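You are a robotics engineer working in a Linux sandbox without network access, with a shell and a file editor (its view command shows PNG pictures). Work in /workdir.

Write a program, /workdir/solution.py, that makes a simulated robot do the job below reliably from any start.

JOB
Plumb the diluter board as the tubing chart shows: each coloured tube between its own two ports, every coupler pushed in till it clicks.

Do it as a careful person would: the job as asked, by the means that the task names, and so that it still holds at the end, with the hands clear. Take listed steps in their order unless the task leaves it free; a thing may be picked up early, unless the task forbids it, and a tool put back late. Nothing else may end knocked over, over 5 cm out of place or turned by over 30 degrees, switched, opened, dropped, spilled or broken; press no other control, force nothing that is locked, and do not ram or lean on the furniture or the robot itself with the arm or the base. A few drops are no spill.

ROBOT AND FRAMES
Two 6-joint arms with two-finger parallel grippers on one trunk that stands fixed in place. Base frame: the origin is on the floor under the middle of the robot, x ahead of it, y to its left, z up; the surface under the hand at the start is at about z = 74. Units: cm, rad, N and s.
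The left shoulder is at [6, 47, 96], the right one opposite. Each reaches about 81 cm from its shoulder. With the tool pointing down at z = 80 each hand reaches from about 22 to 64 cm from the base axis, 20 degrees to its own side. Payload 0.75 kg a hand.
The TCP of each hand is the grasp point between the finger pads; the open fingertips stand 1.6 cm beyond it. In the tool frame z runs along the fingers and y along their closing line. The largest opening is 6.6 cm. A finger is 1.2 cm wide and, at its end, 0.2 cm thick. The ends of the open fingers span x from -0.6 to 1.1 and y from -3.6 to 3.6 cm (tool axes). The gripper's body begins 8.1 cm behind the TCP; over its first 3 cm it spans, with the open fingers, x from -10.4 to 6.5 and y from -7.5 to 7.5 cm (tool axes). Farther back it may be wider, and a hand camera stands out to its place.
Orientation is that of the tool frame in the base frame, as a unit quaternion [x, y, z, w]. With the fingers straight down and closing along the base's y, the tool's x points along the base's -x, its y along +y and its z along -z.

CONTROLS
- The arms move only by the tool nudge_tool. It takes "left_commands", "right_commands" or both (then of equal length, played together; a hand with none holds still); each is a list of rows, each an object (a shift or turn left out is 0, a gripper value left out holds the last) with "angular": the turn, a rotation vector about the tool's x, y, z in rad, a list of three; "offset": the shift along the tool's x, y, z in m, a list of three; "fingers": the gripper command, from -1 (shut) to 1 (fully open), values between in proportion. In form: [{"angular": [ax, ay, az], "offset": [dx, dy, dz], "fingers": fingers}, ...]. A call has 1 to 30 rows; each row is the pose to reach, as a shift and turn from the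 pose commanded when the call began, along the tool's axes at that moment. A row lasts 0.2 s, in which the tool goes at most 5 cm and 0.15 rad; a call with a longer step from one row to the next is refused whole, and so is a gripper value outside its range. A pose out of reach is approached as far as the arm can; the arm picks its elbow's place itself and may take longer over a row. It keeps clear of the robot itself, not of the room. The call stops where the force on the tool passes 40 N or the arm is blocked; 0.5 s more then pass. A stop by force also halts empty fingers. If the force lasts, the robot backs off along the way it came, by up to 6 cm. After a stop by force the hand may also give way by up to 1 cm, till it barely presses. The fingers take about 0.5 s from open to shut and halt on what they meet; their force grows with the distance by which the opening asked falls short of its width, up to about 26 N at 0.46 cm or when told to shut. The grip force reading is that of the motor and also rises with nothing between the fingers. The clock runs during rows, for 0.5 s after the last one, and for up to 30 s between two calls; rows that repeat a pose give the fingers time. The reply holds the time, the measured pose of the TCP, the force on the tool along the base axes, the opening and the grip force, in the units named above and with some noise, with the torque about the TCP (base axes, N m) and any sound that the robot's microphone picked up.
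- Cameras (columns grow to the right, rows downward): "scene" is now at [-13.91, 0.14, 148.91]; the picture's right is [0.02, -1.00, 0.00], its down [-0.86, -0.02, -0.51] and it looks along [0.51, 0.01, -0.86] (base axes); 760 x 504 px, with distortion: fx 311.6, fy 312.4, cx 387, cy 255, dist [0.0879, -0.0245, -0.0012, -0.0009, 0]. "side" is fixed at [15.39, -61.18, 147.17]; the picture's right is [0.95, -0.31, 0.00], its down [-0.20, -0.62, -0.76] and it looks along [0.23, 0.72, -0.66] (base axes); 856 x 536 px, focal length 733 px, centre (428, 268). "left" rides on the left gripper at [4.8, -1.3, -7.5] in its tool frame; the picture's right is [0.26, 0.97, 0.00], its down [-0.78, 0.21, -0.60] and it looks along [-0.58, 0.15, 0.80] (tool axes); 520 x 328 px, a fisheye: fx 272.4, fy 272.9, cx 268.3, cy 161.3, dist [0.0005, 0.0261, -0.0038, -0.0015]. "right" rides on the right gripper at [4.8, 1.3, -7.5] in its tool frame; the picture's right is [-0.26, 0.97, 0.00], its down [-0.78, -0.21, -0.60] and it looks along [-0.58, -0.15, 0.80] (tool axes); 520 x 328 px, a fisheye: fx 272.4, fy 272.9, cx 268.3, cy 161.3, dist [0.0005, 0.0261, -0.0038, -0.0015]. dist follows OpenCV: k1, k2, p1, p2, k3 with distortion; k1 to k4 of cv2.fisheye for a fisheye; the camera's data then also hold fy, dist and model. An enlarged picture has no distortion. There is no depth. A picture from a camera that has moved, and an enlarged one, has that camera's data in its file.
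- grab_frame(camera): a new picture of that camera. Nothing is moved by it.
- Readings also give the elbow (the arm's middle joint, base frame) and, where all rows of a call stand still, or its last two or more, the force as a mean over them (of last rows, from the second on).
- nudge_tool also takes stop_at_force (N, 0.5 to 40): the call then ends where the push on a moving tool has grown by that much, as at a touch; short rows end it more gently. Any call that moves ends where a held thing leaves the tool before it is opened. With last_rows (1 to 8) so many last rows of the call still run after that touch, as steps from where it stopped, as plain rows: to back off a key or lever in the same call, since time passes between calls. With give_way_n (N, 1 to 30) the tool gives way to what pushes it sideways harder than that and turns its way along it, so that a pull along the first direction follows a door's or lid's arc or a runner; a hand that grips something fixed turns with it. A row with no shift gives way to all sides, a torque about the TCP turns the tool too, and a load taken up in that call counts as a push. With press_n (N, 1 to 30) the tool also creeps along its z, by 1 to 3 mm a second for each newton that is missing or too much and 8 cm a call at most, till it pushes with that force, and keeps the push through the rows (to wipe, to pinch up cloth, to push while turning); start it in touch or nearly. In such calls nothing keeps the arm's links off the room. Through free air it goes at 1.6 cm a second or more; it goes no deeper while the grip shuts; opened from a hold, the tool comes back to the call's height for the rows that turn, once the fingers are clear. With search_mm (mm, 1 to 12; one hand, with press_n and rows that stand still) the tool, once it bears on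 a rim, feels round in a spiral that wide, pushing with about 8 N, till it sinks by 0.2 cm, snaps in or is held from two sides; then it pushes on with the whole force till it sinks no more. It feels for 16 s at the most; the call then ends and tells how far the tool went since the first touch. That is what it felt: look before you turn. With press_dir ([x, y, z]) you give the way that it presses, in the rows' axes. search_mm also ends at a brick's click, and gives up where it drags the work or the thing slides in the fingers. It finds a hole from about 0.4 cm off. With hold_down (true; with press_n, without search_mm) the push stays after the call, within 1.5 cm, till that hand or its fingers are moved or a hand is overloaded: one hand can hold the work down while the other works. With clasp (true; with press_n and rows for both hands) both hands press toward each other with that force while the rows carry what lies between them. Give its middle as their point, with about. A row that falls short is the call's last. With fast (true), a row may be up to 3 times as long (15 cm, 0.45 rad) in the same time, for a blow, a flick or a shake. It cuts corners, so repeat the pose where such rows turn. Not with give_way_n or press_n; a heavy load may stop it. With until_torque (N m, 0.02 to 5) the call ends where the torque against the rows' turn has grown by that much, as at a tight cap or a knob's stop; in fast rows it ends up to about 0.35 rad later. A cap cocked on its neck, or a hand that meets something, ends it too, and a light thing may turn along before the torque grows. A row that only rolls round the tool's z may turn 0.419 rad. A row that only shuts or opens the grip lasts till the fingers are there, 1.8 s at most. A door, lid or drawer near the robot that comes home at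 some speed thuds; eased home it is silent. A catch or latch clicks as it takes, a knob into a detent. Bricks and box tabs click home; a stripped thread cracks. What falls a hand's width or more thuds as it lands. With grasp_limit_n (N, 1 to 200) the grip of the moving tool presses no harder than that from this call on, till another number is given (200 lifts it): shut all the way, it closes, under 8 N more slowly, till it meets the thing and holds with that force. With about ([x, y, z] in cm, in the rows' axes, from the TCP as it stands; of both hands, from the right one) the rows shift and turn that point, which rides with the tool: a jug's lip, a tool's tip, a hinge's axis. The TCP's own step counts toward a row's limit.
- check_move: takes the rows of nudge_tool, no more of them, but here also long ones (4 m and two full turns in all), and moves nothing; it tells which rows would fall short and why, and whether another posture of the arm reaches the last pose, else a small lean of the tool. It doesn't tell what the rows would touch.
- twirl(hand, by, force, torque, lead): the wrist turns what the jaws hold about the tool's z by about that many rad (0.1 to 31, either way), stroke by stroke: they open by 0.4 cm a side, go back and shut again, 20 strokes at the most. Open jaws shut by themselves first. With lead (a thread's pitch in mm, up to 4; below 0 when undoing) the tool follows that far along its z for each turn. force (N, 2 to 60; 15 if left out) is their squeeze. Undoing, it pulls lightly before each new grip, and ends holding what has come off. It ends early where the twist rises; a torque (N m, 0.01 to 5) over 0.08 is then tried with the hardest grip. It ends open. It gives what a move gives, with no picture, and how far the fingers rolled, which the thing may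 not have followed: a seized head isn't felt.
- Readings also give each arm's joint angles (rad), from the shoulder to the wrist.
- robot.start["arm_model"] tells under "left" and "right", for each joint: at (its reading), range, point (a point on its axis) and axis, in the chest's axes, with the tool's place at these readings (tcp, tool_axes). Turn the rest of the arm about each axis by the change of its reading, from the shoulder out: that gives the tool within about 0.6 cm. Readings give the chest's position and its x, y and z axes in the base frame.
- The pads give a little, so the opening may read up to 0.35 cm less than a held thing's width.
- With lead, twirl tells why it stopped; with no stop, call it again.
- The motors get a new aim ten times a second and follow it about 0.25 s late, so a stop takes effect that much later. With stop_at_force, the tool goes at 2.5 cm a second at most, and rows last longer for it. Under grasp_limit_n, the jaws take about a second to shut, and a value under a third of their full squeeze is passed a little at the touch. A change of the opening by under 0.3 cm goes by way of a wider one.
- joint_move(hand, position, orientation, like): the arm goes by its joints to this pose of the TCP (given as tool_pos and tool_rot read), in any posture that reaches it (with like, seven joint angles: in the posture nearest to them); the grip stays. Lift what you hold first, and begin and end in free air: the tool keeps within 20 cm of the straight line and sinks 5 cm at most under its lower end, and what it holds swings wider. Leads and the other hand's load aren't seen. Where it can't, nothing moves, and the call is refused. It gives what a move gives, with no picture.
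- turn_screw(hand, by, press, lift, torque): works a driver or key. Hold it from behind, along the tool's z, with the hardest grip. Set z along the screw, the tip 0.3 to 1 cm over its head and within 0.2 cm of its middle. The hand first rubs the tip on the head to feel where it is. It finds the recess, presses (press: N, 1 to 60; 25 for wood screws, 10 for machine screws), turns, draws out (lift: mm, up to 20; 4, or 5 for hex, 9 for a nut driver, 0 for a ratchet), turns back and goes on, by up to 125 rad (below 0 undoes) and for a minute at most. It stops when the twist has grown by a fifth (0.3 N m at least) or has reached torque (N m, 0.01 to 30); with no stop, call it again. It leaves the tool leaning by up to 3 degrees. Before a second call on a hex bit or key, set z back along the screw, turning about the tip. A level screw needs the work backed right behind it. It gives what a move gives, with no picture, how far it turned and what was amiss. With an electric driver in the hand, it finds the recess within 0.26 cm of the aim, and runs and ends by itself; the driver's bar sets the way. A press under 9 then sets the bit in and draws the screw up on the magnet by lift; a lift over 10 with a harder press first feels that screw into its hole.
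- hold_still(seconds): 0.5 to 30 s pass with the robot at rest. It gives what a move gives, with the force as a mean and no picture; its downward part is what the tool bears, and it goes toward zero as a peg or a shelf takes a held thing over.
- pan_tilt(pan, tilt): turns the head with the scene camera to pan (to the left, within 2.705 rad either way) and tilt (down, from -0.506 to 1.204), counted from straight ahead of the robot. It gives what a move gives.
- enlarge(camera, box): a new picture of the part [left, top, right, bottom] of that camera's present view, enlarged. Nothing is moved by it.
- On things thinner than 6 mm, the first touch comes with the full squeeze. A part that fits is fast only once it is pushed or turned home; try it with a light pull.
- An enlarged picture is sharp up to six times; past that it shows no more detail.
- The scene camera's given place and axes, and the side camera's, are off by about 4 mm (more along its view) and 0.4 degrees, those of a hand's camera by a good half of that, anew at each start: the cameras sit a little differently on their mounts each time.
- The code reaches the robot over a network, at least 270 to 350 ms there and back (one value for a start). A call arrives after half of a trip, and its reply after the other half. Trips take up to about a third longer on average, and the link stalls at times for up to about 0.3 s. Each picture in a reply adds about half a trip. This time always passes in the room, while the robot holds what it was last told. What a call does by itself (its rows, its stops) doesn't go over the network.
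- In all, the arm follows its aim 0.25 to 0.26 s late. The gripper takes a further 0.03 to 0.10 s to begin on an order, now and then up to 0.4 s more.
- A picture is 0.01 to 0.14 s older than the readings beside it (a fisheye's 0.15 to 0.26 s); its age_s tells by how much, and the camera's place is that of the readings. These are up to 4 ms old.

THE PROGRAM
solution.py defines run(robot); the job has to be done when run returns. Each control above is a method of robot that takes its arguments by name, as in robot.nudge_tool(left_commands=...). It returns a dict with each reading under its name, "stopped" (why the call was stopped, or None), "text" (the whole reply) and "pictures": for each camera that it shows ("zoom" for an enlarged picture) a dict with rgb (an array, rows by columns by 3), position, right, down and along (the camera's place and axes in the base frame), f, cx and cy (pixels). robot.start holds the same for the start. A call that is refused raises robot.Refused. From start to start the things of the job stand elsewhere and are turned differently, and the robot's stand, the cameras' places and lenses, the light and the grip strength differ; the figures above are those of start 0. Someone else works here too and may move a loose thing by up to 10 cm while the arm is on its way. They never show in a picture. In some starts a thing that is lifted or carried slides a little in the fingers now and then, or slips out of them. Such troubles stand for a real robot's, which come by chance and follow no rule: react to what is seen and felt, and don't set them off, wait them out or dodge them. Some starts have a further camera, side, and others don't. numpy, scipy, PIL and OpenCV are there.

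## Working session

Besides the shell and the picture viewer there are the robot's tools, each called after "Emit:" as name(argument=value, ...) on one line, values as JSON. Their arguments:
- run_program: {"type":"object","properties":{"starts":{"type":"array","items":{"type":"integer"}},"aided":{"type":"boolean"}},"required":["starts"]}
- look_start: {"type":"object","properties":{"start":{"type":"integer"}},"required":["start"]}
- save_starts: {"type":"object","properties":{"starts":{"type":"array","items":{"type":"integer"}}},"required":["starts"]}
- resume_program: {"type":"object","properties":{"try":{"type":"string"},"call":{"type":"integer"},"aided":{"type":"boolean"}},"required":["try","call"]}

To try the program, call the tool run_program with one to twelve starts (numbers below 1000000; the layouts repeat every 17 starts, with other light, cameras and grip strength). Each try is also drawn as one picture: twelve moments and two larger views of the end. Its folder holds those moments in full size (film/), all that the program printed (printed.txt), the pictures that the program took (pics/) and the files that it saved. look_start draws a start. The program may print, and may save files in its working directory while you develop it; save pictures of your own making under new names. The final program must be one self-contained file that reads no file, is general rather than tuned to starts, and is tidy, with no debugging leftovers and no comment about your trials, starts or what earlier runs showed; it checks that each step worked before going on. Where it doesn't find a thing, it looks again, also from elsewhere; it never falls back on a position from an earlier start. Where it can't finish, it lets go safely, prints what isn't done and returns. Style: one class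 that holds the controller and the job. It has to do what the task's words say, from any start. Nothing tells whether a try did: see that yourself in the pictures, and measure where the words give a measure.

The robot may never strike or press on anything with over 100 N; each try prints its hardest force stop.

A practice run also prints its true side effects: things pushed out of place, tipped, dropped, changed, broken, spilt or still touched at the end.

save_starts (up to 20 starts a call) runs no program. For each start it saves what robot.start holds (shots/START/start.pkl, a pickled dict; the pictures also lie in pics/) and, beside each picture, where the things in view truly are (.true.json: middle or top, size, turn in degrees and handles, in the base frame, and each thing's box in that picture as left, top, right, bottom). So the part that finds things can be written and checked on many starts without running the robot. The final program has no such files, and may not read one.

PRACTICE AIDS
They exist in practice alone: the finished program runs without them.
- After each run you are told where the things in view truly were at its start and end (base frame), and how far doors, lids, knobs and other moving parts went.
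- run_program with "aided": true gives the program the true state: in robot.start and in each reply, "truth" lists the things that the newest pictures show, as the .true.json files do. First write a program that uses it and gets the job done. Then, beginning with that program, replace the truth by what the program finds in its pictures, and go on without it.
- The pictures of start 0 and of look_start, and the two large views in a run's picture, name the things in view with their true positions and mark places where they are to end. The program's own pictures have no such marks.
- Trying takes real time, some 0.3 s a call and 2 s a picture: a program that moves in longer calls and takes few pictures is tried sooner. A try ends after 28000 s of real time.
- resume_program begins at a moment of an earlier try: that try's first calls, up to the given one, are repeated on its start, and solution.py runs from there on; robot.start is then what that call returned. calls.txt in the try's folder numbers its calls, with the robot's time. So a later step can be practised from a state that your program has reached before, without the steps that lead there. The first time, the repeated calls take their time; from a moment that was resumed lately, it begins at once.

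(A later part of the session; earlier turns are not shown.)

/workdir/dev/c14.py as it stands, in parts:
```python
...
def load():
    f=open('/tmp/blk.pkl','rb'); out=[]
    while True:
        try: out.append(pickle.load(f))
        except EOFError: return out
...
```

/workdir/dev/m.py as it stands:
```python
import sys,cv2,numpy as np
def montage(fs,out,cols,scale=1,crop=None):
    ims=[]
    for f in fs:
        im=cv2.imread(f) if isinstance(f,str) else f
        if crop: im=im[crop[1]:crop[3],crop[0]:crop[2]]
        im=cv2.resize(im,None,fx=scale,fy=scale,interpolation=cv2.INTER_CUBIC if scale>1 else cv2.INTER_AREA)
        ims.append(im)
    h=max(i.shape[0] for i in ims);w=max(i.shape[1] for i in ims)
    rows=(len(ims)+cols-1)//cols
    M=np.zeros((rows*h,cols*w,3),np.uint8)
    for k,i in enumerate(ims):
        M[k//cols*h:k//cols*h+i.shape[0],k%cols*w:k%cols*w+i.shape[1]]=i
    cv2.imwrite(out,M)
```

View /workdir/runs/037_start510008/film.png

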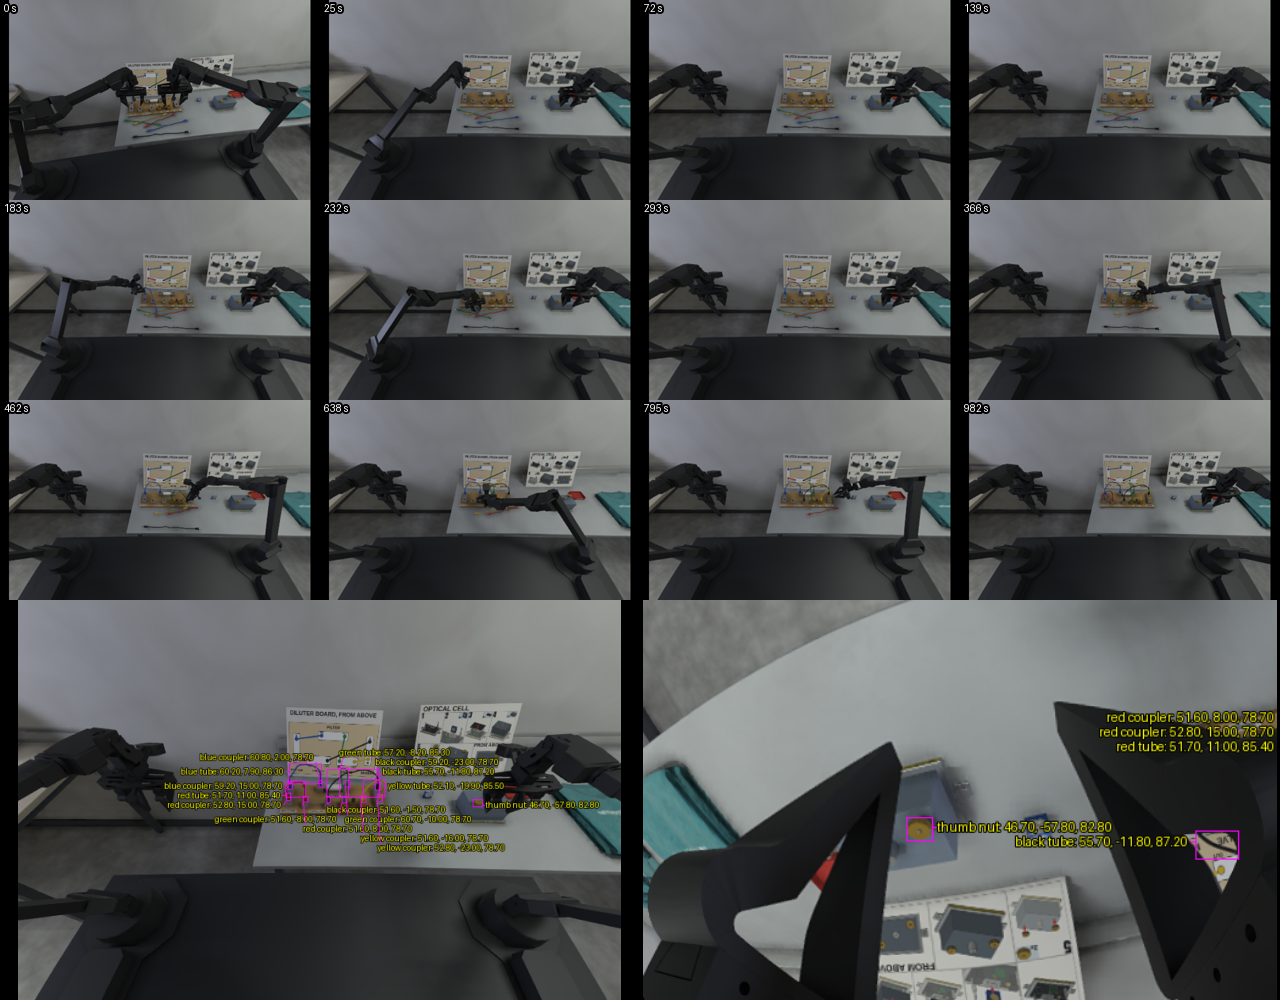

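Emit:
run_program(starts=[510012,510013,510014,510015,510016,850004,850007,850008,850011,850014,850016,850003])

```text
start 510012: the program ran to its end; ended at 778 s after 339 calls; force stops 0; side effects: none; picture: runs/038_start510012/film.png
truly, at the start (base frame, cm): black tube middle [29.5, -7.5, 74.3]; black coupler middle [28.4, 11.5, 74.7], turned 3.0 degrees; black coupler middle [30.2, -26.5, 74.7], turned 3.0 degrees; blue tube middle [33.7, -1.9, 74.3]; blue coupler middle [32.8, 13.0, 74.7], turned 3.0 degrees; blue coupler middle [34.4, -16.9, 74.7], turned 3.0 degrees; green tube middle [37.0, 3.9, 74.4]; green coupler middle [36.9, 17.4, 74.7], turned 0.0 degrees; green coupler middle [36.9, -9.6, 74.7], turned 0.0 degrees; red tube middle [43.4, -11.4, 74.4]; red coupler middle [40.6, 0.8, 74.7], turned 13.0 degrees; red coupler middle [46.2, -23.6, 74.7], turned 13.0 degrees; yellow tube middle [43.9, 7.7, 74.4]; yellow coupler middle [43.0, 20.1, 74.7], turned 4.0 degrees; yellow coupler middle [44.7, -4.8, 74.7], turned 4.0 degrees
truly, at the end (base frame, cm): black tube middle [55.7, -6.9, 87.2]; black coupler middle [51.6, 3.5, 78.7], turned 66.0 degrees; black coupler middle [59.2, -18.0, 78.7], turned -92.0 degrees; blue tube middle [60.2, 13.1, 86.3]; blue coupler middle [59.2, 20.0, 78.7], turned -49.0 degrees; blue coupler middle [60.8, 7.0, 78.7], turned 156.0 degrees; green tube middle [56.5, -4.3, 85.9]; green coupler middle [51.6, -3.0, 78.7], turned -58.0 degrees; green coupler middle [60.8, -5.1, 78.7], turned -133.0 degrees; red tube middle [52.4, 16.0, 85.5]; red coupler middle [52.8, 20.0, 78.7], turned -70.0 degrees; red coupler middle [51.6, 13.0, 78.7], turned -134.0 degrees; yellow tube middle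 [52.4, -13.9, 85.5]; yellow coupler middle [51.6, -11.0, 78.7], turned -28.0 degrees; yellow coupler middle [52.8, -18.0, 78.7], turned -70.0 degrees; thumb nut middle [46.7, -52.8, 82.8], turned -90.0 degrees
All ten couplers clicked home.

start 510013: the program ran to its end; ended at 948 s after 443 calls; force stops 0; side effects: none; picture: runs/038_start510013/film.png
truly, at the start (base frame, cm): black tube middle [29.0, -18.6, 74.3]; black coupler middle [23.9, -0.3, 74.7], turned 14.0 degrees; black coupler middle [34.1, -36.9, 74.7], turned 15.0 degrees; blue tube middle [28.8, -15.6, 74.6]; blue coupler middle [29.7, -0.7, 74.7], turned 1.0 degrees; blue coupler middle [25.6, -30.2, 74.7], turned -22.0 degrees; green tube middle [32.4, 1.4, 74.4]; green coupler middle [32.5, 14.9, 74.7], turned 1.0 degrees; green coupler middle [31.3, -12.0, 74.7], turned -5.0 degrees; red tube middle [34.2, -9.0, 74.4]; red coupler middle [34.5, 3.5, 74.7], turned -1.0 degrees; red coupler middle [33.2, -21.5, 74.7], turned -6.0 degrees; yellow tube middle [40.7, -10.4, 74.4]; yellow coupler middle [40.3, 2.1, 74.7], turned 1.0 degrees; yellow coupler middle [40.8, -22.9, 74.7], turned 1.0 degrees; thumb nut middle [41.7, -62.8, 82.8], turned -90.0 degrees
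truly, at the end (base frame, cm): black tube middle [50.6, -16.8, 87.2]; black coupler middle [46.6, -6.5, 78.7], turned 64.0 degrees; black coupler middle [54.2, -28.0, 78.7], turned -73.0 degrees; blue tube middle [54.9, 3.9, 86.4]; blue coupler middle [54.1, 10.0, 78.7], turned 73.0 degrees; blue coupler middle [55.8, -3.0, 78.7], turned -82.0 degrees; green tube middle [51.6, -14.0, 85.9]; green coupler middle [46.6, -13.0, 78.7], turned -28.0 degrees; green coupler middle [55.8, -15.1, 78.7], turned -123.0 degrees; red tube middle [47.4, 6.1, 85.5]; red coupler middle [47.8, 10.0, 78.7], turned -62.0 degrees; red coupler middle [46.6, 3.0, 78.7], turned -140.0 degrees; yellow tube middle [47.4, -24.0, 85.5]; yellow coupler middle [46.6, -21.0, 78.7], turned -11.0 degrees; yellow coupler middle [47.8, -28.0, 78.7], turned -72.0 degrees; thumb nut middle [41.7, -62.8, 82.8], turned -90.0 degrees
All ten couplers clicked home.

start 510014: the program ran to its end; ended at 1049 s after 484 calls; force stops 0; side effects: none; picture: runs/038_start510014/film.png
truly, at the start (base frame, cm): black tube middle [24.1, -5.1, 74.3]; black coupler middle [23.4, 13.9, 74.7], turned 2.0 degrees; black coupler middle [24.6, -24.1, 74.7], turned 2.0 degrees; blue tube middle [28.8, -8.4, 74.3]; blue coupler middle [29.2, 6.6, 74.7], turned -2.0 degrees; blue coupler middle [28.2, -23.4, 74.7], turned -2.0 degrees; green tube middle [32.0, 4.2, 74.4]; green coupler middle [33.3, 17.6, 74.7], turned -6.0 degrees; green coupler middle [30.5, -9.2, 74.7], turned -6.0 degrees; red tube middle [33.6, -4.7, 74.4]; red coupler middle [34.8, 7.8, 74.7], turned -6.0 degrees; red coupler middle [32.3, -17.1, 74.7], turned -6.0 degrees; yellow tube middle [39.8, -7.9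, 74.4]; yellow coupler middle [38.9, 4.5, 74.7], turned 4.0 degrees; yellow coupler middle [40.6, -20.4, 74.7], turned 4.0 degrees
truly, at the end (base frame, cm): black tube middle [50.8, -11.9, 87.2]; black coupler middle [46.6, -1.5, 78.7], turned 43.0 degrees; black coupler middle [54.2, -23.0, 78.7], turned -61.0 degrees; blue tube middle [55.1, 8.2, 86.3]; blue coupler middle [54.2, 15.0, 78.7], turned -54.0 degrees; blue coupler middle [55.8, 2.0, 78.7], turned -169.0 degrees; green tube middle [51.4, -9.3, 85.9]; green coupler middle [46.6, -8.0, 78.7], turned -65.0 degrees; green coupler middle [55.8, -10.0, 78.7], turned -116.0 degrees; red tube middle [47.4, 11.0, 85.5]; red coupler middle [47.8, 15.0, 78.7], turned -74.0 degrees; red coupler middle [46.6, 8.0, 78.7], turned -124.0 degrees; yellow tube middle [47.1, -19.0, 85.5]; yellow coupler middle [46.6, -16.0, 78.7], turned -39.0 degrees; yellow coupler middle [47.8, -23.0, 78.7], turned -30.0 degrees; thumb nut middle [41.7, -57.8, 82.8], turned -90.0 degrees
All ten couplers clicked home.

start 510015: the program ran to its end; ended at 829 s after 351 calls; force stops 0; side effects: none; picture: runs/038_start510015/film.png
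truly, at the start (base frame, cm): black tube middle [29.4, -0.1, 74.3]; black coupler middle [31.1, 18.8, 74.7], turned -6.0 degrees; black coupler middle [27.4, -19.0, 74.7], turned -6.0 degrees; blue tube middle [33.6, -7.1, 74.3]; blue coupler middle [32.3, 7.9, 74.7], turned 4.0 degrees; blue coupler middle [34.5, -22.0, 74.7], turned 4.0 degrees; green tube middle [36.4, 4.2, 74.4]; green coupler middle [35.4, 17.7, 74.7], turned 4.0 degrees; green coupler middle [37.2, -9.3, 74.7], turned 4.0 degrees; red tube middle [41.0, -3.5, 74.4]; red coupler middle [41.0, 8.9, 74.7], turned -1.0 degrees; red coupler middle [40.8, -16.0, 74.7], turned -1.0 degrees; yellow tube middle [44.1, 13.4, 74.4]; yellow coupler middle [42.3, 25.7, 74.7], turned 7.0 degrees; yellow coupler middle [45.6, 1.0, 74.7], turned 7.0 degrees
truly, at the end (base frame, cm): black tube middle [55.7, -6.9, 87.2]; black coupler middle [51.6, 3.5, 78.7], turned 45.0 degrees; black coupler middle [59.2, -18.0, 78.7], turned -89.0 degrees; blue tube middle [60.1, 13.1, 86.3]; blue coupler middle [59.2, 20.0, 78.7], turned -47.0 degrees; blue coupler middle [60.8, 7.0, 78.7], turned -178.0 degrees; green tube middle [56.6, -3.9, 85.9]; green coupler middle [51.6, -3.0, 78.7], turned -54.0 degrees; green coupler middle [60.8, -5.0, 78.7], turned -109.0 degrees; red tube middle [52.5, 15.9, 85.5]; red coupler middle [52.8, 20.0, 78.7], turned -66.0 degrees; red coupler middle [51.6, 13.0, 78.7], turned -130.0 degrees; yellow tube middle [52.5, -13.9, 85.5]; yellow coupler middle [51.6, -10.9, 78.7], turned -25.0 degrees; yellow coupler middle [52.8, -18.0, 78.7], turned -69.0 degrees; thumb nut middle [46.7, -52.8, 82.8], turned -90.0 degrees
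All ten couplers clicked home.

start 510016: the program ran to its end; ended at 747 s after 338 calls; force stops 0; side effects: none; picture: runs/038_start510016/film.png
truly, at the start (base frame, cm): black tube middle [24.7, -4.0, 74.3]; black coupler middle [24.5, 15.0, 74.7], turned 0.0 degrees; black coupler middle [24.5, -23.0, 74.7], turned 0.0 degrees; blue tube middle [27.7, -13.7, 74.3]; blue coupler middle [27.2, 1.3, 74.7], turned 1.0 degrees; blue coupler middle [27.9, -28.7, 74.7], turned 1.0 degrees; green tube middle [30.2, 2.7, 74.4]; green coupler middle [28.7, 16.1, 74.7], turned 6.0 degrees; green coupler middle [31.4, -10.8, 74.7], turned 6.0 degrees; red tube middle [36.5, -9.3, 74.4]; red coupler middle [34.3, 3.0, 74.7], turned 10.0 degrees; red coupler middle [38.6, -21.6, 74.7], turned 10.0 degrees; yellow tube middle [38.7, 3.6, 74.4]; yellow coupler middle [38.8, 16.1, 74.7], turned -1.0 degrees; yellow coupler middle [38.4, -8.9, 74.7], turned -1.0 degrees; crusted mirror middle [52.5, -45.0, 76.0], turned -90.0 degrees
truly, at the end (base frame, cm): black tube middle [50.7, -11.8, 87.2]; black coupler middle [46.6, -1.5, 78.7], turned 56.0 degrees; black coupler middle [54.2, -23.0, 78.7], turned -77.0 degrees; blue tube middle [55.3, 8.6, 86.4]; blue coupler middle [54.2, 15.0, 78.7], turned -8.0 degrees; blue coupler middle [55.8, 2.0, 78.7], turned -72.0 degrees; green tube middle [51.6, -9.2, 85.9]; green coupler middle [46.6, -8.0, 78.7], turned -68.0 degrees; green coupler middle [55.8, -10.0, 78.7], turned -117.0 degrees; red tube middle [47.4, 11.0, 85.5]; red coupler middle [47.8, 15.0, 78.7], turned -80.0 degrees; red coupler middle [46.6, 8.0, 78.7], turned -142.0 degrees; yellow tube middle [47.3, -18.9, 85.5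]; yellow coupler middle [46.6, -16.0, 78.7], turned -23.0 degrees; yellow coupler middle [47.8, -23.0, 78.7], turned -54.0 degrees; thumb nut middle [41.7, -57.8, 82.8], turned -90.0 degrees
All ten couplers clicked home.

start 850004: the program ran to its end; ended at 884 s after 386 calls; force stops 0; side effects: none; picture: runs/038_start850004/film.png
truly, at the start (base frame, cm): black tube middle [23.4, -1.1, 74.3]; black coupler middle [23.7, 17.9, 74.7], turned -1.0 degrees; black coupler middle [22.8, -20.1, 74.7], turned -1.0 degrees; blue tube middle [29.0, -3.4, 74.3]; blue coupler middle [27.3, 11.5, 74.7], turned 6.0 degrees; blue coupler middle [30.5, -18.4, 74.7], turned 6.0 degrees; green tube middle [30.2, 5.9, 74.4]; green coupler middle [28.0, 19.2, 74.7], turned 9.0 degrees; green coupler middle [32.1, -7.5, 74.7], turned 9.0 degrees; red tube middle [36.5, -5.4, 74.4]; red coupler middle [35.4, 7.1, 74.7], turned 5.0 degrees; red coupler middle [37.5, -17.8, 74.7], turned 5.0 degrees; yellow tube middle [40.1, 8.3, 74.4]; yellow coupler middle [41.4, 20.8, 74.7], turned -7.0 degrees; yellow coupler middle [38.6, -4.1, 74.7], turned -7.0 degrees; tubing chart middle [70.1, -10.0, 87.3], turned -90.0 degrees
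truly, at the end (base frame, cm): black tube middle [50.8, -6.8, 87.2]; black coupler middle [46.6, 3.5, 78.7], turned 43.0 degrees; black coupler middle [54.2, -18.0, 78.7], turned -79.0 degrees; blue tube middle [55.0, 13.2, 86.3]; blue coupler middle [54.2, 20.1, 78.7], turned -60.0 degrees; blue coupler middle [55.7, 7.0, 78.7], turned -167.0 degrees; green tube middle [51.5, -4.0, 85.9]; green coupler middle [46.6, -3.0, 78.7], turned -67.0 degrees; green coupler middle [55.8, -5.0, 78.7], turned -76.0 degrees; red tube middle [47.2, 15.9, 85.5]; red coupler middle [47.8, 20.1, 78.7], turned -81.0 degrees; red coupler middle [46.6, 13.0, 78.7], turned -106.0 degrees; yellow tube middle [47.3, -14.0, 85.5]; yellow coupler middle [46.6, -11.0, 78.7], turned -22.0 degrees; yellow coupler middle [47.8, -18.0, 78.7], turned -60.0 degrees; thumb nut middle [41.7, -52.8, 82.8], turned -90.0 degrees
All ten couplers clicked home.

start 850007: the program ran to its end; ended at 786 s after 331 calls; force stops 0; side effects: none; picture: runs/038_start850007/film.png
truly, at the start (base frame, cm): black tube middle [24.9, -0.2, 74.3]; black coupler middle [24.9, 18.8, 74.7], turned -1.0 degrees; black coupler middle [24.5, -19.2, 74.7], turned -1.0 degrees; blue tube middle [40.2, -12.6, 74.3]; blue coupler middle [41.3, 2.3, 74.7], turned -6.0 degrees; blue coupler middle [39.1, -27.6, 74.7], turned -4.0 degrees; green tube middle [34.5, 11.6, 74.6]; green coupler middle [39.1, 24.3, 74.7], turned -22.0 degrees; green coupler middle [29.3, -0.9, 74.7], turned 159.0 degrees; red tube middle [35.2, -9.5, 74.4]; red coupler middle [35.8, 3.0, 74.7], turned -3.0 degrees; red coupler middle [34.5, -22.0, 74.7], turned -3.0 degrees; yellow tube middle [34.9, 11.7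, 74.4]; yellow coupler middle [31.7, 23.8, 74.7], turned 15.0 degrees; yellow coupler middle [37.9, -0.4, 74.7], turned 14.0 degrees; crusted mirror middle [52.5, -40.0, 76.0], turned -90.0 degrees
truly, at the end (base frame, cm): black tube middle [50.8, -6.9, 87.2]; black coupler middle [46.6, 3.5, 78.7], turned 11.0 degrees; black coupler middle [54.2, -18.0, 78.7], turned -94.0 degrees; blue tube middle [55.3, 13.9, 86.4]; blue coupler middle [54.2, 20.0, 78.7], turned 47.0 degrees; blue coupler middle [55.8, 7.0, 78.7], turned -100.0 degrees; green tube middle [51.1, -4.5, 85.8]; green coupler middle [46.6, -3.0, 78.7], turned 28.0 degrees; green coupler middle [55.8, -5.0, 78.7], turned 169.0 degrees; red tube middle [47.1, 16.0, 85.5]; red coupler middle [47.8, 20.0, 78.7], turned -86.0 degrees; red coupler middle [46.6, 13.0, 78.7], turned -95.0 degrees; yellow tube middle [47.4, -14.0, 85.5]; yellow coupler middle [46.6, -11.0, 78.7], turned -6.0 degrees; yellow coupler middle [47.8, -18.0, 78.7], turned -65.0 degrees; thumb nut middle [41.7, -52.8, 82.8], turned -90.0 degrees
All ten couplers clicked home.

start 850008: the program ran to its end; ended at 1959 s after 672 calls; force stops 2, the hardest at 43 N; side effects: none; picture: runs/038_start850008/film.png
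truly, at the start (base frame, cm): black tube middle [28.6, -6.7, 74.3]; black coupler middle [29.2, 12.3, 74.7], turned -2.0 degrees; black coupler middle [27.7, -25.7, 74.7], turned -2.0 degrees; blue tube middle [35.2, -12.6, 74.3]; blue coupler middle [32.5, 2.2, 74.7], turned 10.0 degrees; blue coupler middle [37.7, -27.4, 74.7], turned 10.0 degrees; green tube middle [40.6, 6.8, 74.4]; green coupler middle [44.3, 19.8, 74.7], turned -17.0 degrees; green coupler middle [36.6, -6.1, 74.7], turned -16.0 degrees; red tube middle [40.9, -7.4, 74.6]; red coupler middle [36.4, 4.3, 74.7], turned 9.0 degrees; red coupler middle [44.8, -19.3, 74.7], turned 17.0 degrees; yellow tube middle [43.2, 0.1, 74.6]; yellow coupler middle [40.1, 12.2, 74.7], turned 3.0 degrees; yellow coupler middle [46.0, -12.1, 74.7], turned 13.0 degrees; crusted mirror middle [57.5, -45.0, 76.0], turned -90.0 degrees
truly, at the end (base frame, cm): black tube middle [56.0, -11.8, 87.2]; black coupler middle [51.6, -1.5, 78.7], turned 36.0 degrees; black coupler middle [59.2, -23.0, 78.7], turned -90.0 degrees; blue tube middle [57.7, 8.5, 85.6]; blue coupler middle [59.2, 15.0, 78.7], turned -47.0 degrees; blue coupler middle [60.8, 2.0, 78.7], turned 148.0 degrees; green tube middle [56.9, -11.0, 79.3]; green coupler middle [57.6, -4.3, 76.5], turned -40.0 degrees; green coupler middle [51.6, -8.0, 78.8], turned -122.0 degrees; red tube middle [53.5, 11.3, 85.2]; red coupler middle [52.8, 15.0, 78.7], turned 139.0 degrees; red coupler middle [51.6, 8.0, 78.7], turned 10.0 degrees; yellow tube middle [52.2, -19.9, 85.5]; yellow coupler middle [51.6, -16.0, 78.7], turned -109.0 degrees; yellow coupler middle [52.8, -23.0, 78.7], turned -34.0 degrees; thumb nut middle [46.7, -57.8, 82.8], turned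 -90.0 degrees
Not plugged in: filter out

start 850011: the program ran to its end; ended at 851 s after 351 calls; force stops 0; side effects: none; picture: runs/038_start850011/film.png
truly, at the start (base frame, cm): black tube middle [42.4, -10.1, 74.3]; black coupler middle [46.1, 8.5, 74.7], turned -10.0 degrees; black coupler middle [38.4, -28.7, 74.7], turned -11.0 degrees; blue tube middle [30.2, -10.3, 74.3]; blue coupler middle [32.4, 4.6, 74.7], turned -9.0 degrees; blue coupler middle [27.8, -25.1, 74.7], turned -9.0 degrees; green tube middle [35.9, 1.3, 74.4]; green coupler middle [35.2, 14.8, 74.7], turned 2.0 degrees; green coupler middle [36.3, -12.2, 74.7], turned 2.0 degrees; red tube middle [39.3, -8.3, 74.4]; red coupler middle [41.1, 4.1, 74.7], turned -9.0 degrees; red coupler middle [37.3, -20.6, 74.7], turned -9.0 degrees; yellow tube middle [44.3, 3.9, 74.7]; yellow coupler middle [42.4, 16.3, 74.7], turned 6.0 degrees; yellow coupler middle [46.3, -8.4, 74.7], turned 3.0 degrees
truly, at the end (base frame, cm): black tube middle [55.9, -6.7, 87.2]; black coupler middle [51.6, 3.5, 78.7], turned 47.0 degrees; black coupler middle [59.2, -18.0, 78.7], turned -77.0 degrees; blue tube middle [60.1, 13.1, 86.3]; blue coupler middle [59.2, 20.0, 78.7], turned -44.0 degrees; blue coupler middle [60.8, 7.0, 78.7], turned 157.0 degrees; green tube middle [56.7, -4.3, 85.8]; green coupler middle [51.6, -3.0, 78.7], turned -55.0 degrees; green coupler middle [60.8, -5.0, 78.7], turned -176.0 degrees; red tube middle [52.4, 16.0, 85.5]; red coupler middle [52.8, 20.0, 78.7], turned -65.0 degrees; red coupler middle [51.6, 13.0, 78.7], turned -174.0 degrees; yellow tube middle [52.4, -13.9, 85.5]; yellow coupler middle [51.6, -11.0, 78.7], turned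 -10.0 degrees; yellow coupler middle [52.8, -18.0, 78.7], turned -66.0 degrees; thumb nut middle [46.7, -52.8, 82.8], turned -90.0 degrees
All ten couplers clicked home.

start 850014: the program ran to its end; ended at 996 s after 437 calls; force stops 0; side effects: none; picture: runs/038_start850014/film.png
truly, at the start (base frame, cm): black tube middle [24.1, -5.1, 74.3]; black coupler middle [23.3, 13.9, 74.7], turned 2.0 degrees; black coupler middle [24.6, -24.1, 74.7], turned 2.0 degrees; blue tube middle [28.8, -8.4, 74.3]; blue coupler middle [29.2, 6.6, 74.7], turned -2.0 degrees; blue coupler middle [28.2, -23.4, 74.7], turned -2.0 degrees; green tube middle [32.0, 4.2, 74.4]; green coupler middle [33.3, 17.6, 74.7], turned -6.0 degrees; green coupler middle [30.5, -9.2, 74.7], turned -6.0 degrees; red tube middle [33.6, -4.7, 74.4]; red coupler middle [34.8, 7.8, 74.7], turned -6.0 degrees; red coupler middle [32.3, -17.1, 74.7], turned -6.0 degrees; yellow tube middle [39.8, -7.9, 74.4]; yellow coupler middle [38.9, 4.5, 74.7], turned 4.0 degrees; yellow coupler middle [40.6, -20.4, 74.7], turned 4.0 degrees; crusted mirror middle [52.5, -45.0, 76.0], turned -90.0 degrees
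truly, at the end (base frame, cm): black tube middle [50.6, -12.0, 87.3]; black coupler middle [46.6, -1.5, 78.7], turned 35.0 degrees; black coupler middle [54.2, -23.0, 78.7], turned -63.0 degrees; blue tube middle [55.0, 8.1, 86.3]; blue coupler middle [54.2, 15.1, 78.7], turned -55.0 degrees; blue coupler middle [55.8, 2.0, 78.7], turned 152.0 degrees; green tube middle [51.5, -9.4, 85.9]; green coupler middle [46.6, -7.9, 78.7], turned -63.0 degrees; green coupler middle [55.8, -10.0, 78.7], turned -139.0 degrees; red tube middle [47.3, 11.0, 85.5]; red coupler middle [47.8, 15.1, 78.7], turned -74.0 degrees; red coupler middle [46.6, 8.0, 78.7], turned -133.0 degrees; yellow tube middle [47.3, -19.0, 85.5]; yellow coupler middle [46.6, -15.9, 78.7], turned -31.0 degrees; yellow coupler middle [47.8, -23.0, 78.7], turned -52.0 degrees; thumb nut middle [41.7, -57.8, 82.8], turned -90.0 degrees
All ten couplers clicked home.

start 850016: the program ran to its end; ended at 765 s after 338 calls; force stops 0; side effects: none; picture: runs/038_start850016/film.png
truly, at the start (base frame, cm): black tube middle [24.7, -4.0, 74.3]; black coupler middle [24.5, 15.0, 74.7], turned 0.0 degrees; black coupler middle [24.5, -23.0, 74.7], turned 0.0 degrees; blue tube middle [27.7, -13.7, 74.3]; blue coupler middle [27.2, 1.3, 74.7], turned 1.0 degrees; blue coupler middle [27.9, -28.7, 74.7], turned 1.0 degrees; green tube middle [30.2, 2.7, 74.4]; green coupler middle [28.7, 16.1, 74.7], turned 6.0 degrees; green coupler middle [31.4, -10.8, 74.7], turned 6.0 degrees; red tube middle [36.5, -9.3, 74.4]; red coupler middle [34.3, 3.0, 74.7], turned 10.0 degrees; red coupler middle [38.6, -21.6, 74.7], turned 10.0 degrees; yellow tube middle [38.7, 3.6, 74.4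]; yellow coupler middle [38.8, 16.1, 74.7], turned -1.0 degrees; yellow coupler middle [38.4, -8.9, 74.7], turned -1.0 degrees
truly, at the end (base frame, cm): black tube middle [50.7, -11.8, 87.2]; black coupler middle [46.6, -1.5, 78.7], turned 68.0 degrees; black coupler middle [54.2, -23.0, 78.7], turned -69.0 degrees; blue tube middle [55.3, 8.6, 86.4]; blue coupler middle [54.2, 15.0, 78.7], turned -15.0 degrees; blue coupler middle [55.8, 2.0, 78.7], turned -73.0 degrees; green tube middle [51.6, -9.2, 85.9]; green coupler middle [46.6, -8.0, 78.7], turned -67.0 degrees; green coupler middle [55.8, -10.1, 78.7], turned -123.0 degrees; red tube middle [47.3, 11.0, 85.5]; red coupler middle [47.8, 15.0, 78.7], turned -83.0 degrees; red coupler middle [46.6, 8.0, 78.7], turned -143.0 degrees; yellow tube middle [47.3, -19.0, 85.5]; yellow coupler middle [46.6, -16.0, 78.7], turned -34.0 degrees; yellow coupler middle [47.8, -23.0, 78.7], turned -51.0 degrees; thumb nut middle [41.7, -57.8, 82.8], turned -90.0 degrees
All ten couplers clicked home.

start 850003: the program ran to its end; ended at 844 s after 366 calls; force stops 0; side effects: none; picture: runs/038_start850003/film.png
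truly, at the start (base frame, cm): black tube middle [28.6, 7.2, 74.3]; black coupler middle [28.1, 26.2, 74.7], turned 1.0 degrees; black coupler middle [28.7, -11.8, 74.7], turned 1.0 degrees; blue tube middle [32.4, -4.2, 74.3]; blue coupler middle [33.8, 10.8, 74.7], turned -6.0 degrees; blue coupler middle [30.8, -19.1, 74.7], turned -6.0 degrees; green tube middle [38.1, 10.2, 74.4]; green coupler middle [38.8, 23.6, 74.7], turned -4.0 degrees; green coupler middle [37.2, -3.3, 74.7], turned -4.0 degrees; red tube middle [43.8, -13.6, 74.4]; red coupler middle [42.3, -1.2, 74.7], turned 9.0 degrees; red coupler middle [43.7, -26.1, 74.7], turned -4.0 degrees; yellow tube middle [40.6, -2.6, 74.4]; yellow coupler middle [43.8, 9.5, 74.7], turned -15.0 degrees; yellow coupler middle [37.3, -14.6, 74.7], turned -15.0 degrees
truly, at the end (base frame, cm): black tube middle [55.8, -7.0, 87.2]; black coupler middle [51.6, 3.5, 78.7], turned 10.0 degrees; black coupler middle [59.2, -18.0, 78.7], turned -90.0 degrees; blue tube middle [60.0, 13.1, 86.3]; blue coupler middle [59.2, 20.0, 78.7], turned -55.0 degrees; blue coupler middle [60.8, 7.0, 78.7], turned 166.0 degrees; green tube middle [56.6, -4.1, 85.9]; green coupler middle [51.6, -3.0, 78.7], turned -54.0 degrees; green coupler middle [60.8, -5.0, 78.7], turned -108.0 degrees; red tube middle [52.5, 16.0, 85.5]; red coupler middle [52.8, 20.0, 78.7], turned -65.0 degrees; red coupler middle [51.6, 13.0, 78.7], turned -114.0 degrees; yellow tube middle [52.4, -13.9, 85.5]; yellow coupler middle [51.5, -11.0, 78.7], turned 11.0 degrees; yellow coupler middle [52.8, -18.0, 78.7], turned -67.0 degrees; thumb nut middle [46.7, -52.8, 82.8], turned -90.0 degrees
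All ten couplers clicked home.
```

View /workdir/runs/038_start850008/film.png

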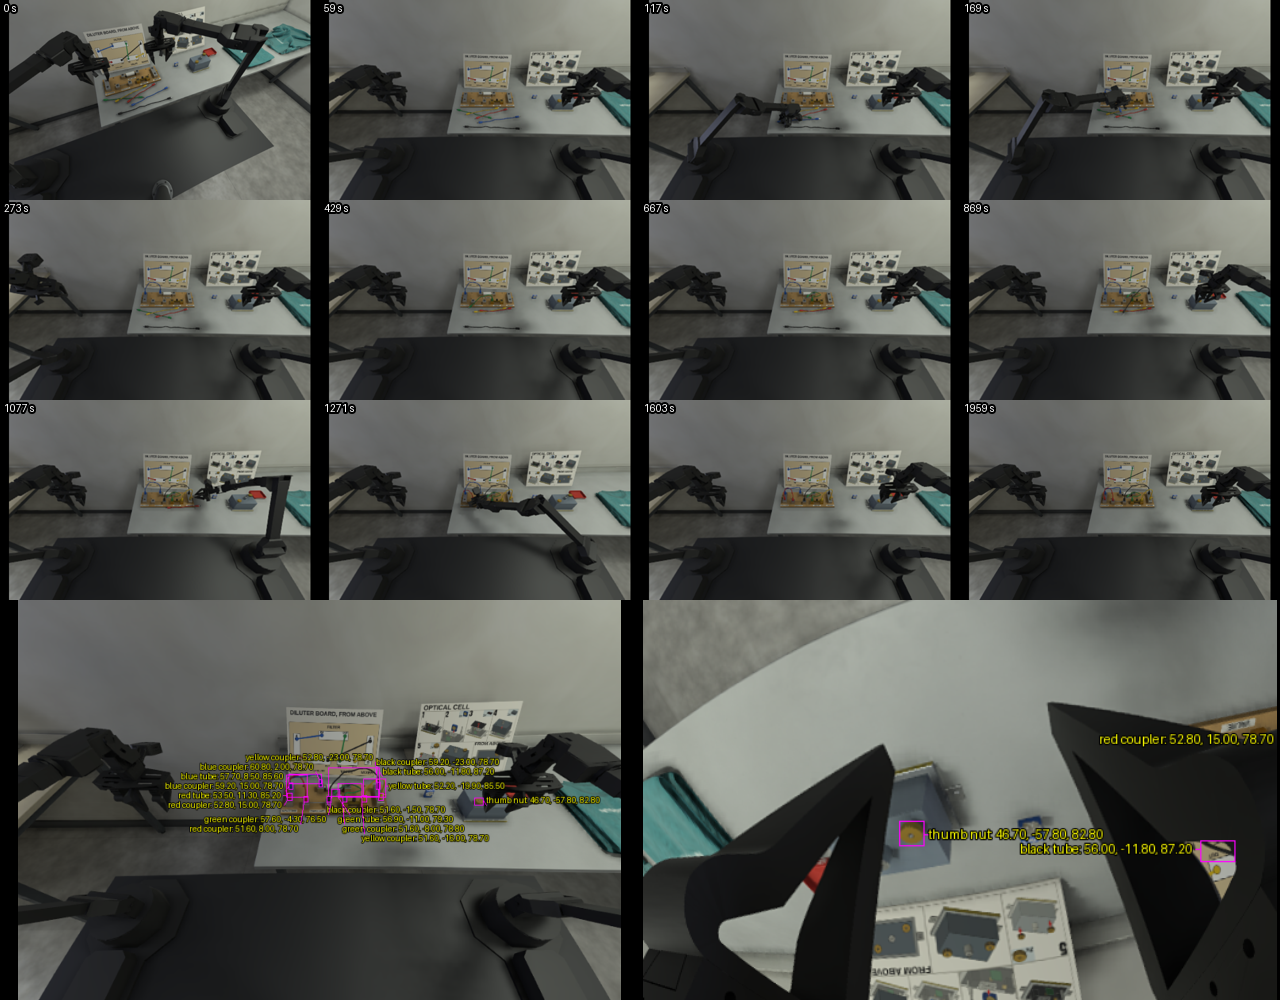

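```bash
cd /workdir && cat runs/038_start850008/printed.txt | head; wc -l runs/038_start850008/calls.txt; head -c 1500 runs/038_start850008/calls.txt; echo; grep -n -iE "stop|snap|click|left the tool|thud" runs/038_start850008/calls.txt | cut -c1-220 | head -60; ls runs/038_start850008/pics | wc -l; cat dev/pp.py; cat dev/tail.py
```

```text
Not plugged in: filter out
672 runs/038_start850008/calls.txt
1 0.9 s joint_move
2 6.1 s nudge_tool
3 7.1 s joint_move
4 11.7 s nudge_tool
5 13.2 s pan_tilt
6 13.5 s grab_frame
7 13.9 s enlarge
8 14.7 s enlarge
9 16.4 s joint_move
10 23.2 s nudge_tool
11 24.6 s nudge_tool
12 24.9 s enlarge
13 25.4 s enlarge
14 32.5 s nudge_tool
15 33.5 s nudge_tool
16 34.5 s joint_move
17 40.6 s nudge_tool
18 40.9 s enlarge
19 41.4 s enlarge
20 47.9 s nudge_tool
21 48.2 s enlarge
22 59.1 s joint_move
23 64.9 s nudge_tool
24 65.2 s enlarge
25 68.8 s nudge_tool
26 69.1 s enlarge
27 71.6 s nudge_tool
28 73.6 s nudge_tool
29 75.6 s nudge_tool
30 77.6 s nudge_tool
31 77.9 s enlarge
32 80.2 s nudge_tool
33 82.2 s nudge_tool
34 82.5 s enlarge
35 84.0 s nudge_tool
36 92.0 s nudge_tool
37 93.2 s nudge_tool
38 95.0 s nudge_tool
39 100.0 s nudge_tool
40 100.2 s enlarge
41 103.7 s joint_move
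42 109.7 s nudge_tool
43 110.0 s enlarge
44 113.9 s nudge_tool
45 114.2 s enlarge
46 116.8 s nudge_tool
47 117.0 s enlarge
48 118.6 s nudge_tool
49 125.6 s nudge_tool
50 129.0 s nudge_tool
51 129.2 s enlarge
52 131.8 s nudge_tool
53 132.0 s enlarge
54 134.2 s nudge_tool
55 136.2 s nudge_tool
56 138.2 s nudge_tool
57 140.2 s nudge_tool
58 140.5 s enlarge
59 143.1 s nudge_tool
60 143.4 s enlarge
61 146.2 s nudge_tool
62 147.6 s nudge_tool
63 149.2 s nudge_tool
64 150.8 s nudge_tool
65 157.6 s nudge_tool
66 159.2 s nudge_tool
67 159.4 s enlarge
68 162.8 s joint_move
69 169.2 s nudge_tool
70 169.5 s enlarge
71 176.2 s nudge_tool
72 176.5 s enlarge
73 180.2 s nudge_tool
74 180.5 s e
420
import sys,glob; sys.path.insert(0,'/workdir/dev')
from m import montage
import cv2
# pp.py run cols size first last
run,cols,size,a,b=sys.argv[1],*map(int,sys.argv[2:6]); ims=[]
for f in sorted(glob.glob('/workdir/runs/%s/pics/*_zoom.png'%run)):
    n=int(f.split('/')[-1].split('_')[0])
    if a<=n<=b:
        im=cv2.imread(f); im=cv2.resize(im,None,fx=size/max(im.shape),fy=size/max(im.shape),interpolation=cv2.INTER_AREA)
        cv2.putText(im,str(n),(4,16),0,0.6,(0,255,255),2); ims.append(im)
montage(ims,'/workdir/view/a.png',cols)


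# ================================================================ DEV TAIL
import os, pickle, time, traceback
np.set_printoptions(precision=2, suppress=True, linewidth=220)
os.makedirs('dbg', exist_ok=True)
_TR = open('trace.txt', 'w'); _S = {'depth': 0, 'P': None, 'n': 0, 'pic': 0}
def note(*a):
    P = _S['P']; t = P.readings['t'] if P is not None and hasattr(P, 'readings') else 0
    print('%6.1f #%-3d' % (t, _S['n']), '  ' * _S['depth'] + ' '.join(fmt(x) for x in a), file=_TR, flush=True)
def fmt(x):
    if isinstance(x, np.ndarray):
        if x.shape == (4, 4): return '<%s z%s>' % (fmt(x[:3, 3]), fmt(x[:3, 2]))
        if x.size > 12: return 'arr%s' % (x.shape,)
        return '[' + ' '.join('%.2f' % v for v in x.ravel()) + ']'
    if isinstance(x, (float, np.floating)): return '%.2f' % x
    if isinstance(x, dict) and 'cost' in x:
        if x['cost'] == np.inf: return 'NOPLAN'
        B = lambda p: '%.0f,%.0f' % tuple(carry(inverse(_S['P'].board), carry(p, x['held'][0]))[:2])
        return 'PLAN %.1f %s a%.0f %s>%s h%.0f' % (x['cost'], x['hand'][0] + (' neck%.0f' % neck_of(x['held']) if neck_of(x['held']) > 1 else ''), np.degrees(angle_between(x['held'][1], UP)), B(x['start']), x['port'] or B(x['final']), np.degrees(heading_of(x['final'][:3, 2])))
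    if isinstance(x, dict): return 'pic%d' % x['id'] if 'id' in x else '{' + ', '.join('%s:%s' % (k, fmt(v)) for k, v in x.items()) + '}'
    if isinstance(x, (list, tuple)): return '[%d items]' % len(x) if len(x) > 7 else '(' + ', '.join(fmt(v) for v in x) + ')'
    return str(x)
def _bgr(p): return np.ascontiguousarray((np.clip(p['rgb'] / max(0.3, np.percentile(p['rgb'], 99)), 0, 1) ** 0.85 * 255).astype(np.uint8)[..., ::-1])
def _dots(im, p, P, c=(255, 0, 255), r=1.3):
    for u in project(p, np.reshape(P, (-1, 3))): cv2.circle(im, tuple(np.round(np.clip(u, -9999, 9999) * 16).astype(int)), int(r * 16), c, -1, cv2.LINE_AA, 4)
def _draw(p, P, c=(255, 0, 255), text=''):
    im = p.setdefault('im', None)
    if im is None: im = p['im'] = _bgr(p); p['ln'] = 0; cv2.putText(im, str(p['id']), (4, im.shape[0] - 8), 0, 0.9, (0, 255, 255), 2)
    _dots(im, p, P, c); p['ln'] += 1
    cv2.putText(im, text, (4, 22 * p['ln']), 0, 0.7, c, 2)
    cv2.imwrite('dbg/%03d.jpg' % p['id'], im)
_develop = develop
def develop(shot, place, cast=None):
    p = _develop(shot, place, cast); _S['pic'] += 1; p['id'] = _S['pic']
    P = _S['P']
    pickle.dump(({k: shot[k] for k in ('f', 'cx', 'cy')}, cv2.imencode('.png', shot['rgb'])[1], place, p['cast'], P.readings.get('truth'),
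                 {k: v for k, v in P.readings.items() if k not in ('pictures', 'truth', 'arm_model')}, dict(P.drift), P.board), open('dbg/%03d.pkl' % p['id'], 'wb'))
    _draw(p, np.zeros((0, 3)))
    return p
def _keep(name, p, a, r):
    with open('dbg/fits.pkl', 'ab') as f: pickle.dump((name, p['id'], [cv2.imencode('.png', (x * 255).astype(np.uint8))[1] if isinstance(x, np.ndarray) and x.size > 9999 else x for x in a], r), f)
_fc, _fp, _ff = fit_coupler, fit_port, fit_fingers
def fit_coupler(p, *a):
    r = _fc(p, *a); note('fit_coupler', p, a[0], 'at', r[0], 'd', r[0] - a[1], 'ax', r[1], 'deg', np.degrees(angle_between(r[1], a[2])), 'm', r[2], r[3])
    _draw(p, silhouette(p['eye'], r[0], r[1], True)[0], text='c %.2f %.2f' % r[2:4]); _keep('coupler', p, a, r); return r
_ft = fit_tube
def fit_tube(p, *a):
    r = _ft(p, *a); _keep('tube', p, a, r); _draw(p, a[1] + np.outer(np.linspace(-1.5, 1.5, 9), a[2]), (0, 0, 255))
    note('fit_tube', p, a[0], *(('at', r[0], 'd', r[0] - a[1], 'ax', r[1]) if r else ('NONE',)))
    if r: _draw(p, r[0] + np.outer(np.linspace(-1.5, 1.5, 9), r[1]), text='tube')
    return r
_fa = fit_arch
def fit_arch(ps, colour, curve):
    r = _fa(ps, colour, curve); note('fit_arch', ps, 'apex', curve[12], '->', r[12], r[15], r[18])
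    for p in ps: _draw(p, curve, (255, 0, 0)); _draw(p, r, text='arch')
    _keep('arch', ps[0], ([p['id'] for p in ps], colour, curve), r)
    return r
def fit_port(p, *a):
    r = _fp(p, *a); _keep('port', p, a, r)
    if r is None: note('fit_port', p, 'NONE'); _draw(p, a[0] + circle(0.1, 8), (0, 0, 255), 'no port'); return r
    note('fit_port', p, 'd', r[0] - a[0], 'n', r[1])
    _draw(p, r[0] + circle(RING_RADIUS, 24) @ axes(r[1], [1, 0, 0]).T, (0, 255, 0), 'p'); return r
def fit_fingers(p, tool, opening):
    r = _ff(p, tool, opening); note('fit_fingers', p, r)
    back = np.linspace(0, 1.6, 8)
    _draw(p, carry(tool, np.concatenate([finger_points(opening, s, back, *e) for s in (1, -1) for e in ((1, 1), (-1, 0))]) + r[0]), (255, 255, 0), 'f %.2f' % r[1]); _keep('fingers', p, (tool, opening), r); return r
def _trace(name, args=True):
    f = getattr(Plumber, name, None)
    if f is None: return
    def g(self, *a, **k):
        _S['P'] = self; note('>', name, *(a if args else a[:1]), *([k] if k else [])); _S['depth'] += 1; t0 = time.process_time()
        try: r = f(self, *a, **k)
        finally: _S['depth'] -= 1
        note('<', name, r, '(%.1fs cpu)' % (time.process_time() - t0)); return r
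    setattr(Plumber, name, g)
for _n in ('find_board_and_chart calibrate find_arch approach pick search find_port line_up plug push_home let_go advance put_down deliver').split(): _trace(_n)
_call = Plumber.call
def call(self, control, **k):
    _S['P'] = self
    with open('states.pkl', 'ab') as f: pickle.dump((_S['n'], {a: ({x: y for x, y in b.items() if x not in ('pictures', 'truth', 'arm_model')} if a == 'readings' else b) for a, b in self.__dict__.items() if a not in ('robot', 'lenses', 'scene_look', 'overview')}), f)
    r = _call(self, control, **k); _S['n'] += 1
    with open('calls.pkl', 'ab') as f: pickle.dump((control, k, {a: b for a, b in r.items() if a != 'pictures'}), f)
    if not os.path.exists('lenses.pkl'): pickle.dump(self.lenses, open('lenses.pkl', 'wb'))
    extra = [l for l in r['text'].split('\n') if any(w in l for w in ('heard', 'reach', 'short', 'felt', 'sank', 'touch', 'left the', 'slid', 'search', 'spiral'))]
    if r.get('stopped') or extra: note('!!', control, r.get('stopped'), ' | '.join(extra)[:400])
    return r
Plumber.call = call
_drive = Plumber.drive
def drive(self, hand, targets, opening=None, loads=0):
    r = _drive(self, hand, targets, opening, loads); g = shifted(tool_at(hand, targets[-1]), -self.drift[hand]); t = self.tool(hand)
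    note('push' if np.ndim(loads) else 'drive', hand[0], len(targets), 'to', g[:3, 3], 'err', t[:3, 3] - g[:3, 3], 'dq', ((self.joints(hand, t) - targets[-1]) * 1e3).round().astype(int).tolist(), 'w', self.opening(hand), 'F', np.array(self.readings[hand + '_contact_force']).round().astype(int).tolist(), '' if r else 'STOPPED')
    return r
Plumber.drive = drive
_sp = Plumber.sight_port
def sight_port(self, hand, colour, port, *a):
    ok, r = _sp(self, hand, colour, port, *a); t = self.tool(hand); c, x = self.held
    s = 'held %s a%.1f y%.1f' % (fmt(c), np.degrees(np.arctan2(x[0], x[2])), np.degrees(x[1]))
    if r: F = axes(r[1], t[:3, 2]); s = 'tip-port(fwd,left,up) %s tilt %s ' % (fmt((self.tip(hand) - r[0]) @ F), fmt(np.degrees((t[:3, :3] @ x) @ F)[:2])) + s
    note('SIGHT', s, '' if ok else 'LOST'); return ok, r
Plumber.sight_port = sight_port
_grip = Plumber.grip
def grip(self, hand, opening, **k):
    r = _grip(self, hand, opening, **k); note('grip', hand[0], opening, '->', self.opening(hand), self.readings[hand + '_finger_force']); return r
Plumber.grip = grip
_survey = Plumber.survey
def survey(self, *a, **k):
    looks = []; sl = self.scene_look
    self.scene_look = lambda *b: looks.append(sl(*b)) or looks[-1]
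    before = dict(self.seated)
    try: r = _survey(self, *a, **k)
    finally: del self.scene_look
    if before != self.seated: note('!! UNSEATED', str(set(before) - set(self.seated)))
    T = self.readings.get('truth') or []
    for col, cs in self.loose.items():
        for c in cs:
            _draw(looks[-1], silhouette(looks[-1]['eye'], *c, True)[0])
            ts = [np.array(t['centre']) - c[0] for t in T if t['name'] == col + ' coupler']
            note('  seen', col, looks[-1], c[0], c[1], 'true-seen', min(ts, key=np.linalg.norm) if ts else None)
    return r
Plumber.survey = survey
def run(robot):
    if 'RESUME' in globals():
        d = '/workdir/runs/%s/' % RESUME[0]; P = Plumber.__new__(Plumber); P.robot = robot; _S['n'] = RESUME[1]
        if os.path.exists(d + 'states.pkl'):
            P.lenses = pickle.load(open(d + 'lenses.pkl', 'rb')); f = open(d + 'states.pkl', 'rb')
            while True:
                n, st = pickle.load(f)
                if n == RESUME[1]: break
            P.stalls = dict.fromkeys(COLOURS, 0); P.__dict__.update(st); P.readings.update(robot.start)
        else:
            P.readings = dict(robot.start); P.lenses = {}; P.drift = {h: np.zeros(3) for h in SIDE}; P.lead = {h: np.zeros(6) for h in SIDE}; P.seated = {}
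    else: P = Plumber(robot)
    _S['P'] = P
    try: (DEV_RUN(P) if 'DEV_RUN' in globals() else P.run())
    except Exception:
        note(traceback.format_exc()); print(traceback.format_exc()[-600:])
    note('END seated', P.seated); print('t=%.0f calls=%d pics=%d' % (P.readings['t'], _S['n'], _S['pic']))
```

```bash
cd /workdir && ls runs/038_start850008/pics | head -12; python - <<'E'
import glob,json
calls=[l.split() for l in open('runs/038_start850008/calls.txt')]
en=[c for c in calls if c[3] in('enlarge','grab_frame')]
fs=sorted(glob.glob('runs/038_start850008/pics/*.png'))
print(len(en),len(fs))
out=[]
for f in fs:
    j=json.load(open(f[:-4]+'.json'))
    out.append((f.split('/')[-1], [round(x) for x in j['position']]))
print(json.load(open(fs[5][:-4]+'.json')))
k=0
for f,p in out:
    if p[2]>140: print(f,end=' ')
E
```

```text
000_left.json
000_left.png
000_right.json
000_right.png
000_scene.json
000_scene.png
000_side.json
000_side.png
008_scene.json
008_scene.png
009_zoom.json
009_zoom.png
206 210
{'position': [-12.8, 0.01, 150.29], 'right': [0.0014, -1.0, 0.0], 'down': [-0.7517, -0.0011, -0.6595], 'along': [0.6595, 0.001, -0.7517], 'f': 815.5, 'cx': 380.8, 'cy': 206.6, 'age_s': 0.042}
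000_scene.png 000_side.png 008_scene.png 009_zoom.png 010_zoom.png 027_zoom.png 053_zoom.png 087_zoom.png 157_zoom.png 176_zoom.png 208_zoom.png 225_zoom.png 258_zoom.png 288_zoom.png 311_zoom.png 312_zoom.png 323_zoom.png 324_zoom.png 335_zoom.png 336_zoom.png 347_zoom.png 348_zoom.png 364_zoom.png 365_zoom.png 376_zoom.png 406_zoom.png 438_zoom.png 467_zoom.png 507_zoom.png 521_zoom.png 535_zoom.png 594_zoom.png 624_zoom.png 625_zoom.png 626_zoom.png 637_zoom.png 638_zoom.png 649_zoom.png 650_zoom.png 661_zoom.png 662_zoom.png 674_zoom.png 675_zoom.png 685_zoom.png 686_zoom.png 687_zoom.png 698_zoom.png 699_zoom.png 710_zoom.png 711_zoom.png 721_zoom.png 722_zoom.png 736_zoom.png 
```

```bash
cd /workdir && cat > dev/pl.py <<'E'
import sys; sys.path.insert(0,'/workdir/dev')
from m import montage
import cv2
# pl.py run cols size crop(l,t,r,b fractions or -) ids...
run,cols,size,crop=sys.argv[1],int(sys.argv[2]),int(sys.argv[3]),sys.argv[4]; ims=[]
for n in map(int,sys.argv[5:]):
    im=cv2.imread('/workdir/runs/%s/pics/%03d_zoom.png'%(run,n))
    if crop!='-':
        l,t,r,b=map(float,crop.split(',')); h,w=im.shape[:2]; im=im[int(t*h):int(b*h),int(l*w):int(r*w)]
    im=cv2.resize(im,None,fx=size/max(im.shape),fy=size/max(im.shape),interpolation=cv2.INTER_CUBIC)
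    im=cv2.convertScaleAbs(im,alpha=1.35)
    cv2.putText(im,str(n),(4,16),0,0.6,(0,255,255),2); ims.append(im)
montage(ims,'/workdir/view/a.png',cols)
E
python dev/pl.py 038_start850008 3 520 0.1,0.15,0.8,0.8 27 53 87 157 176 208 225 258 288 311 376 736
```

```text
(no output)
```

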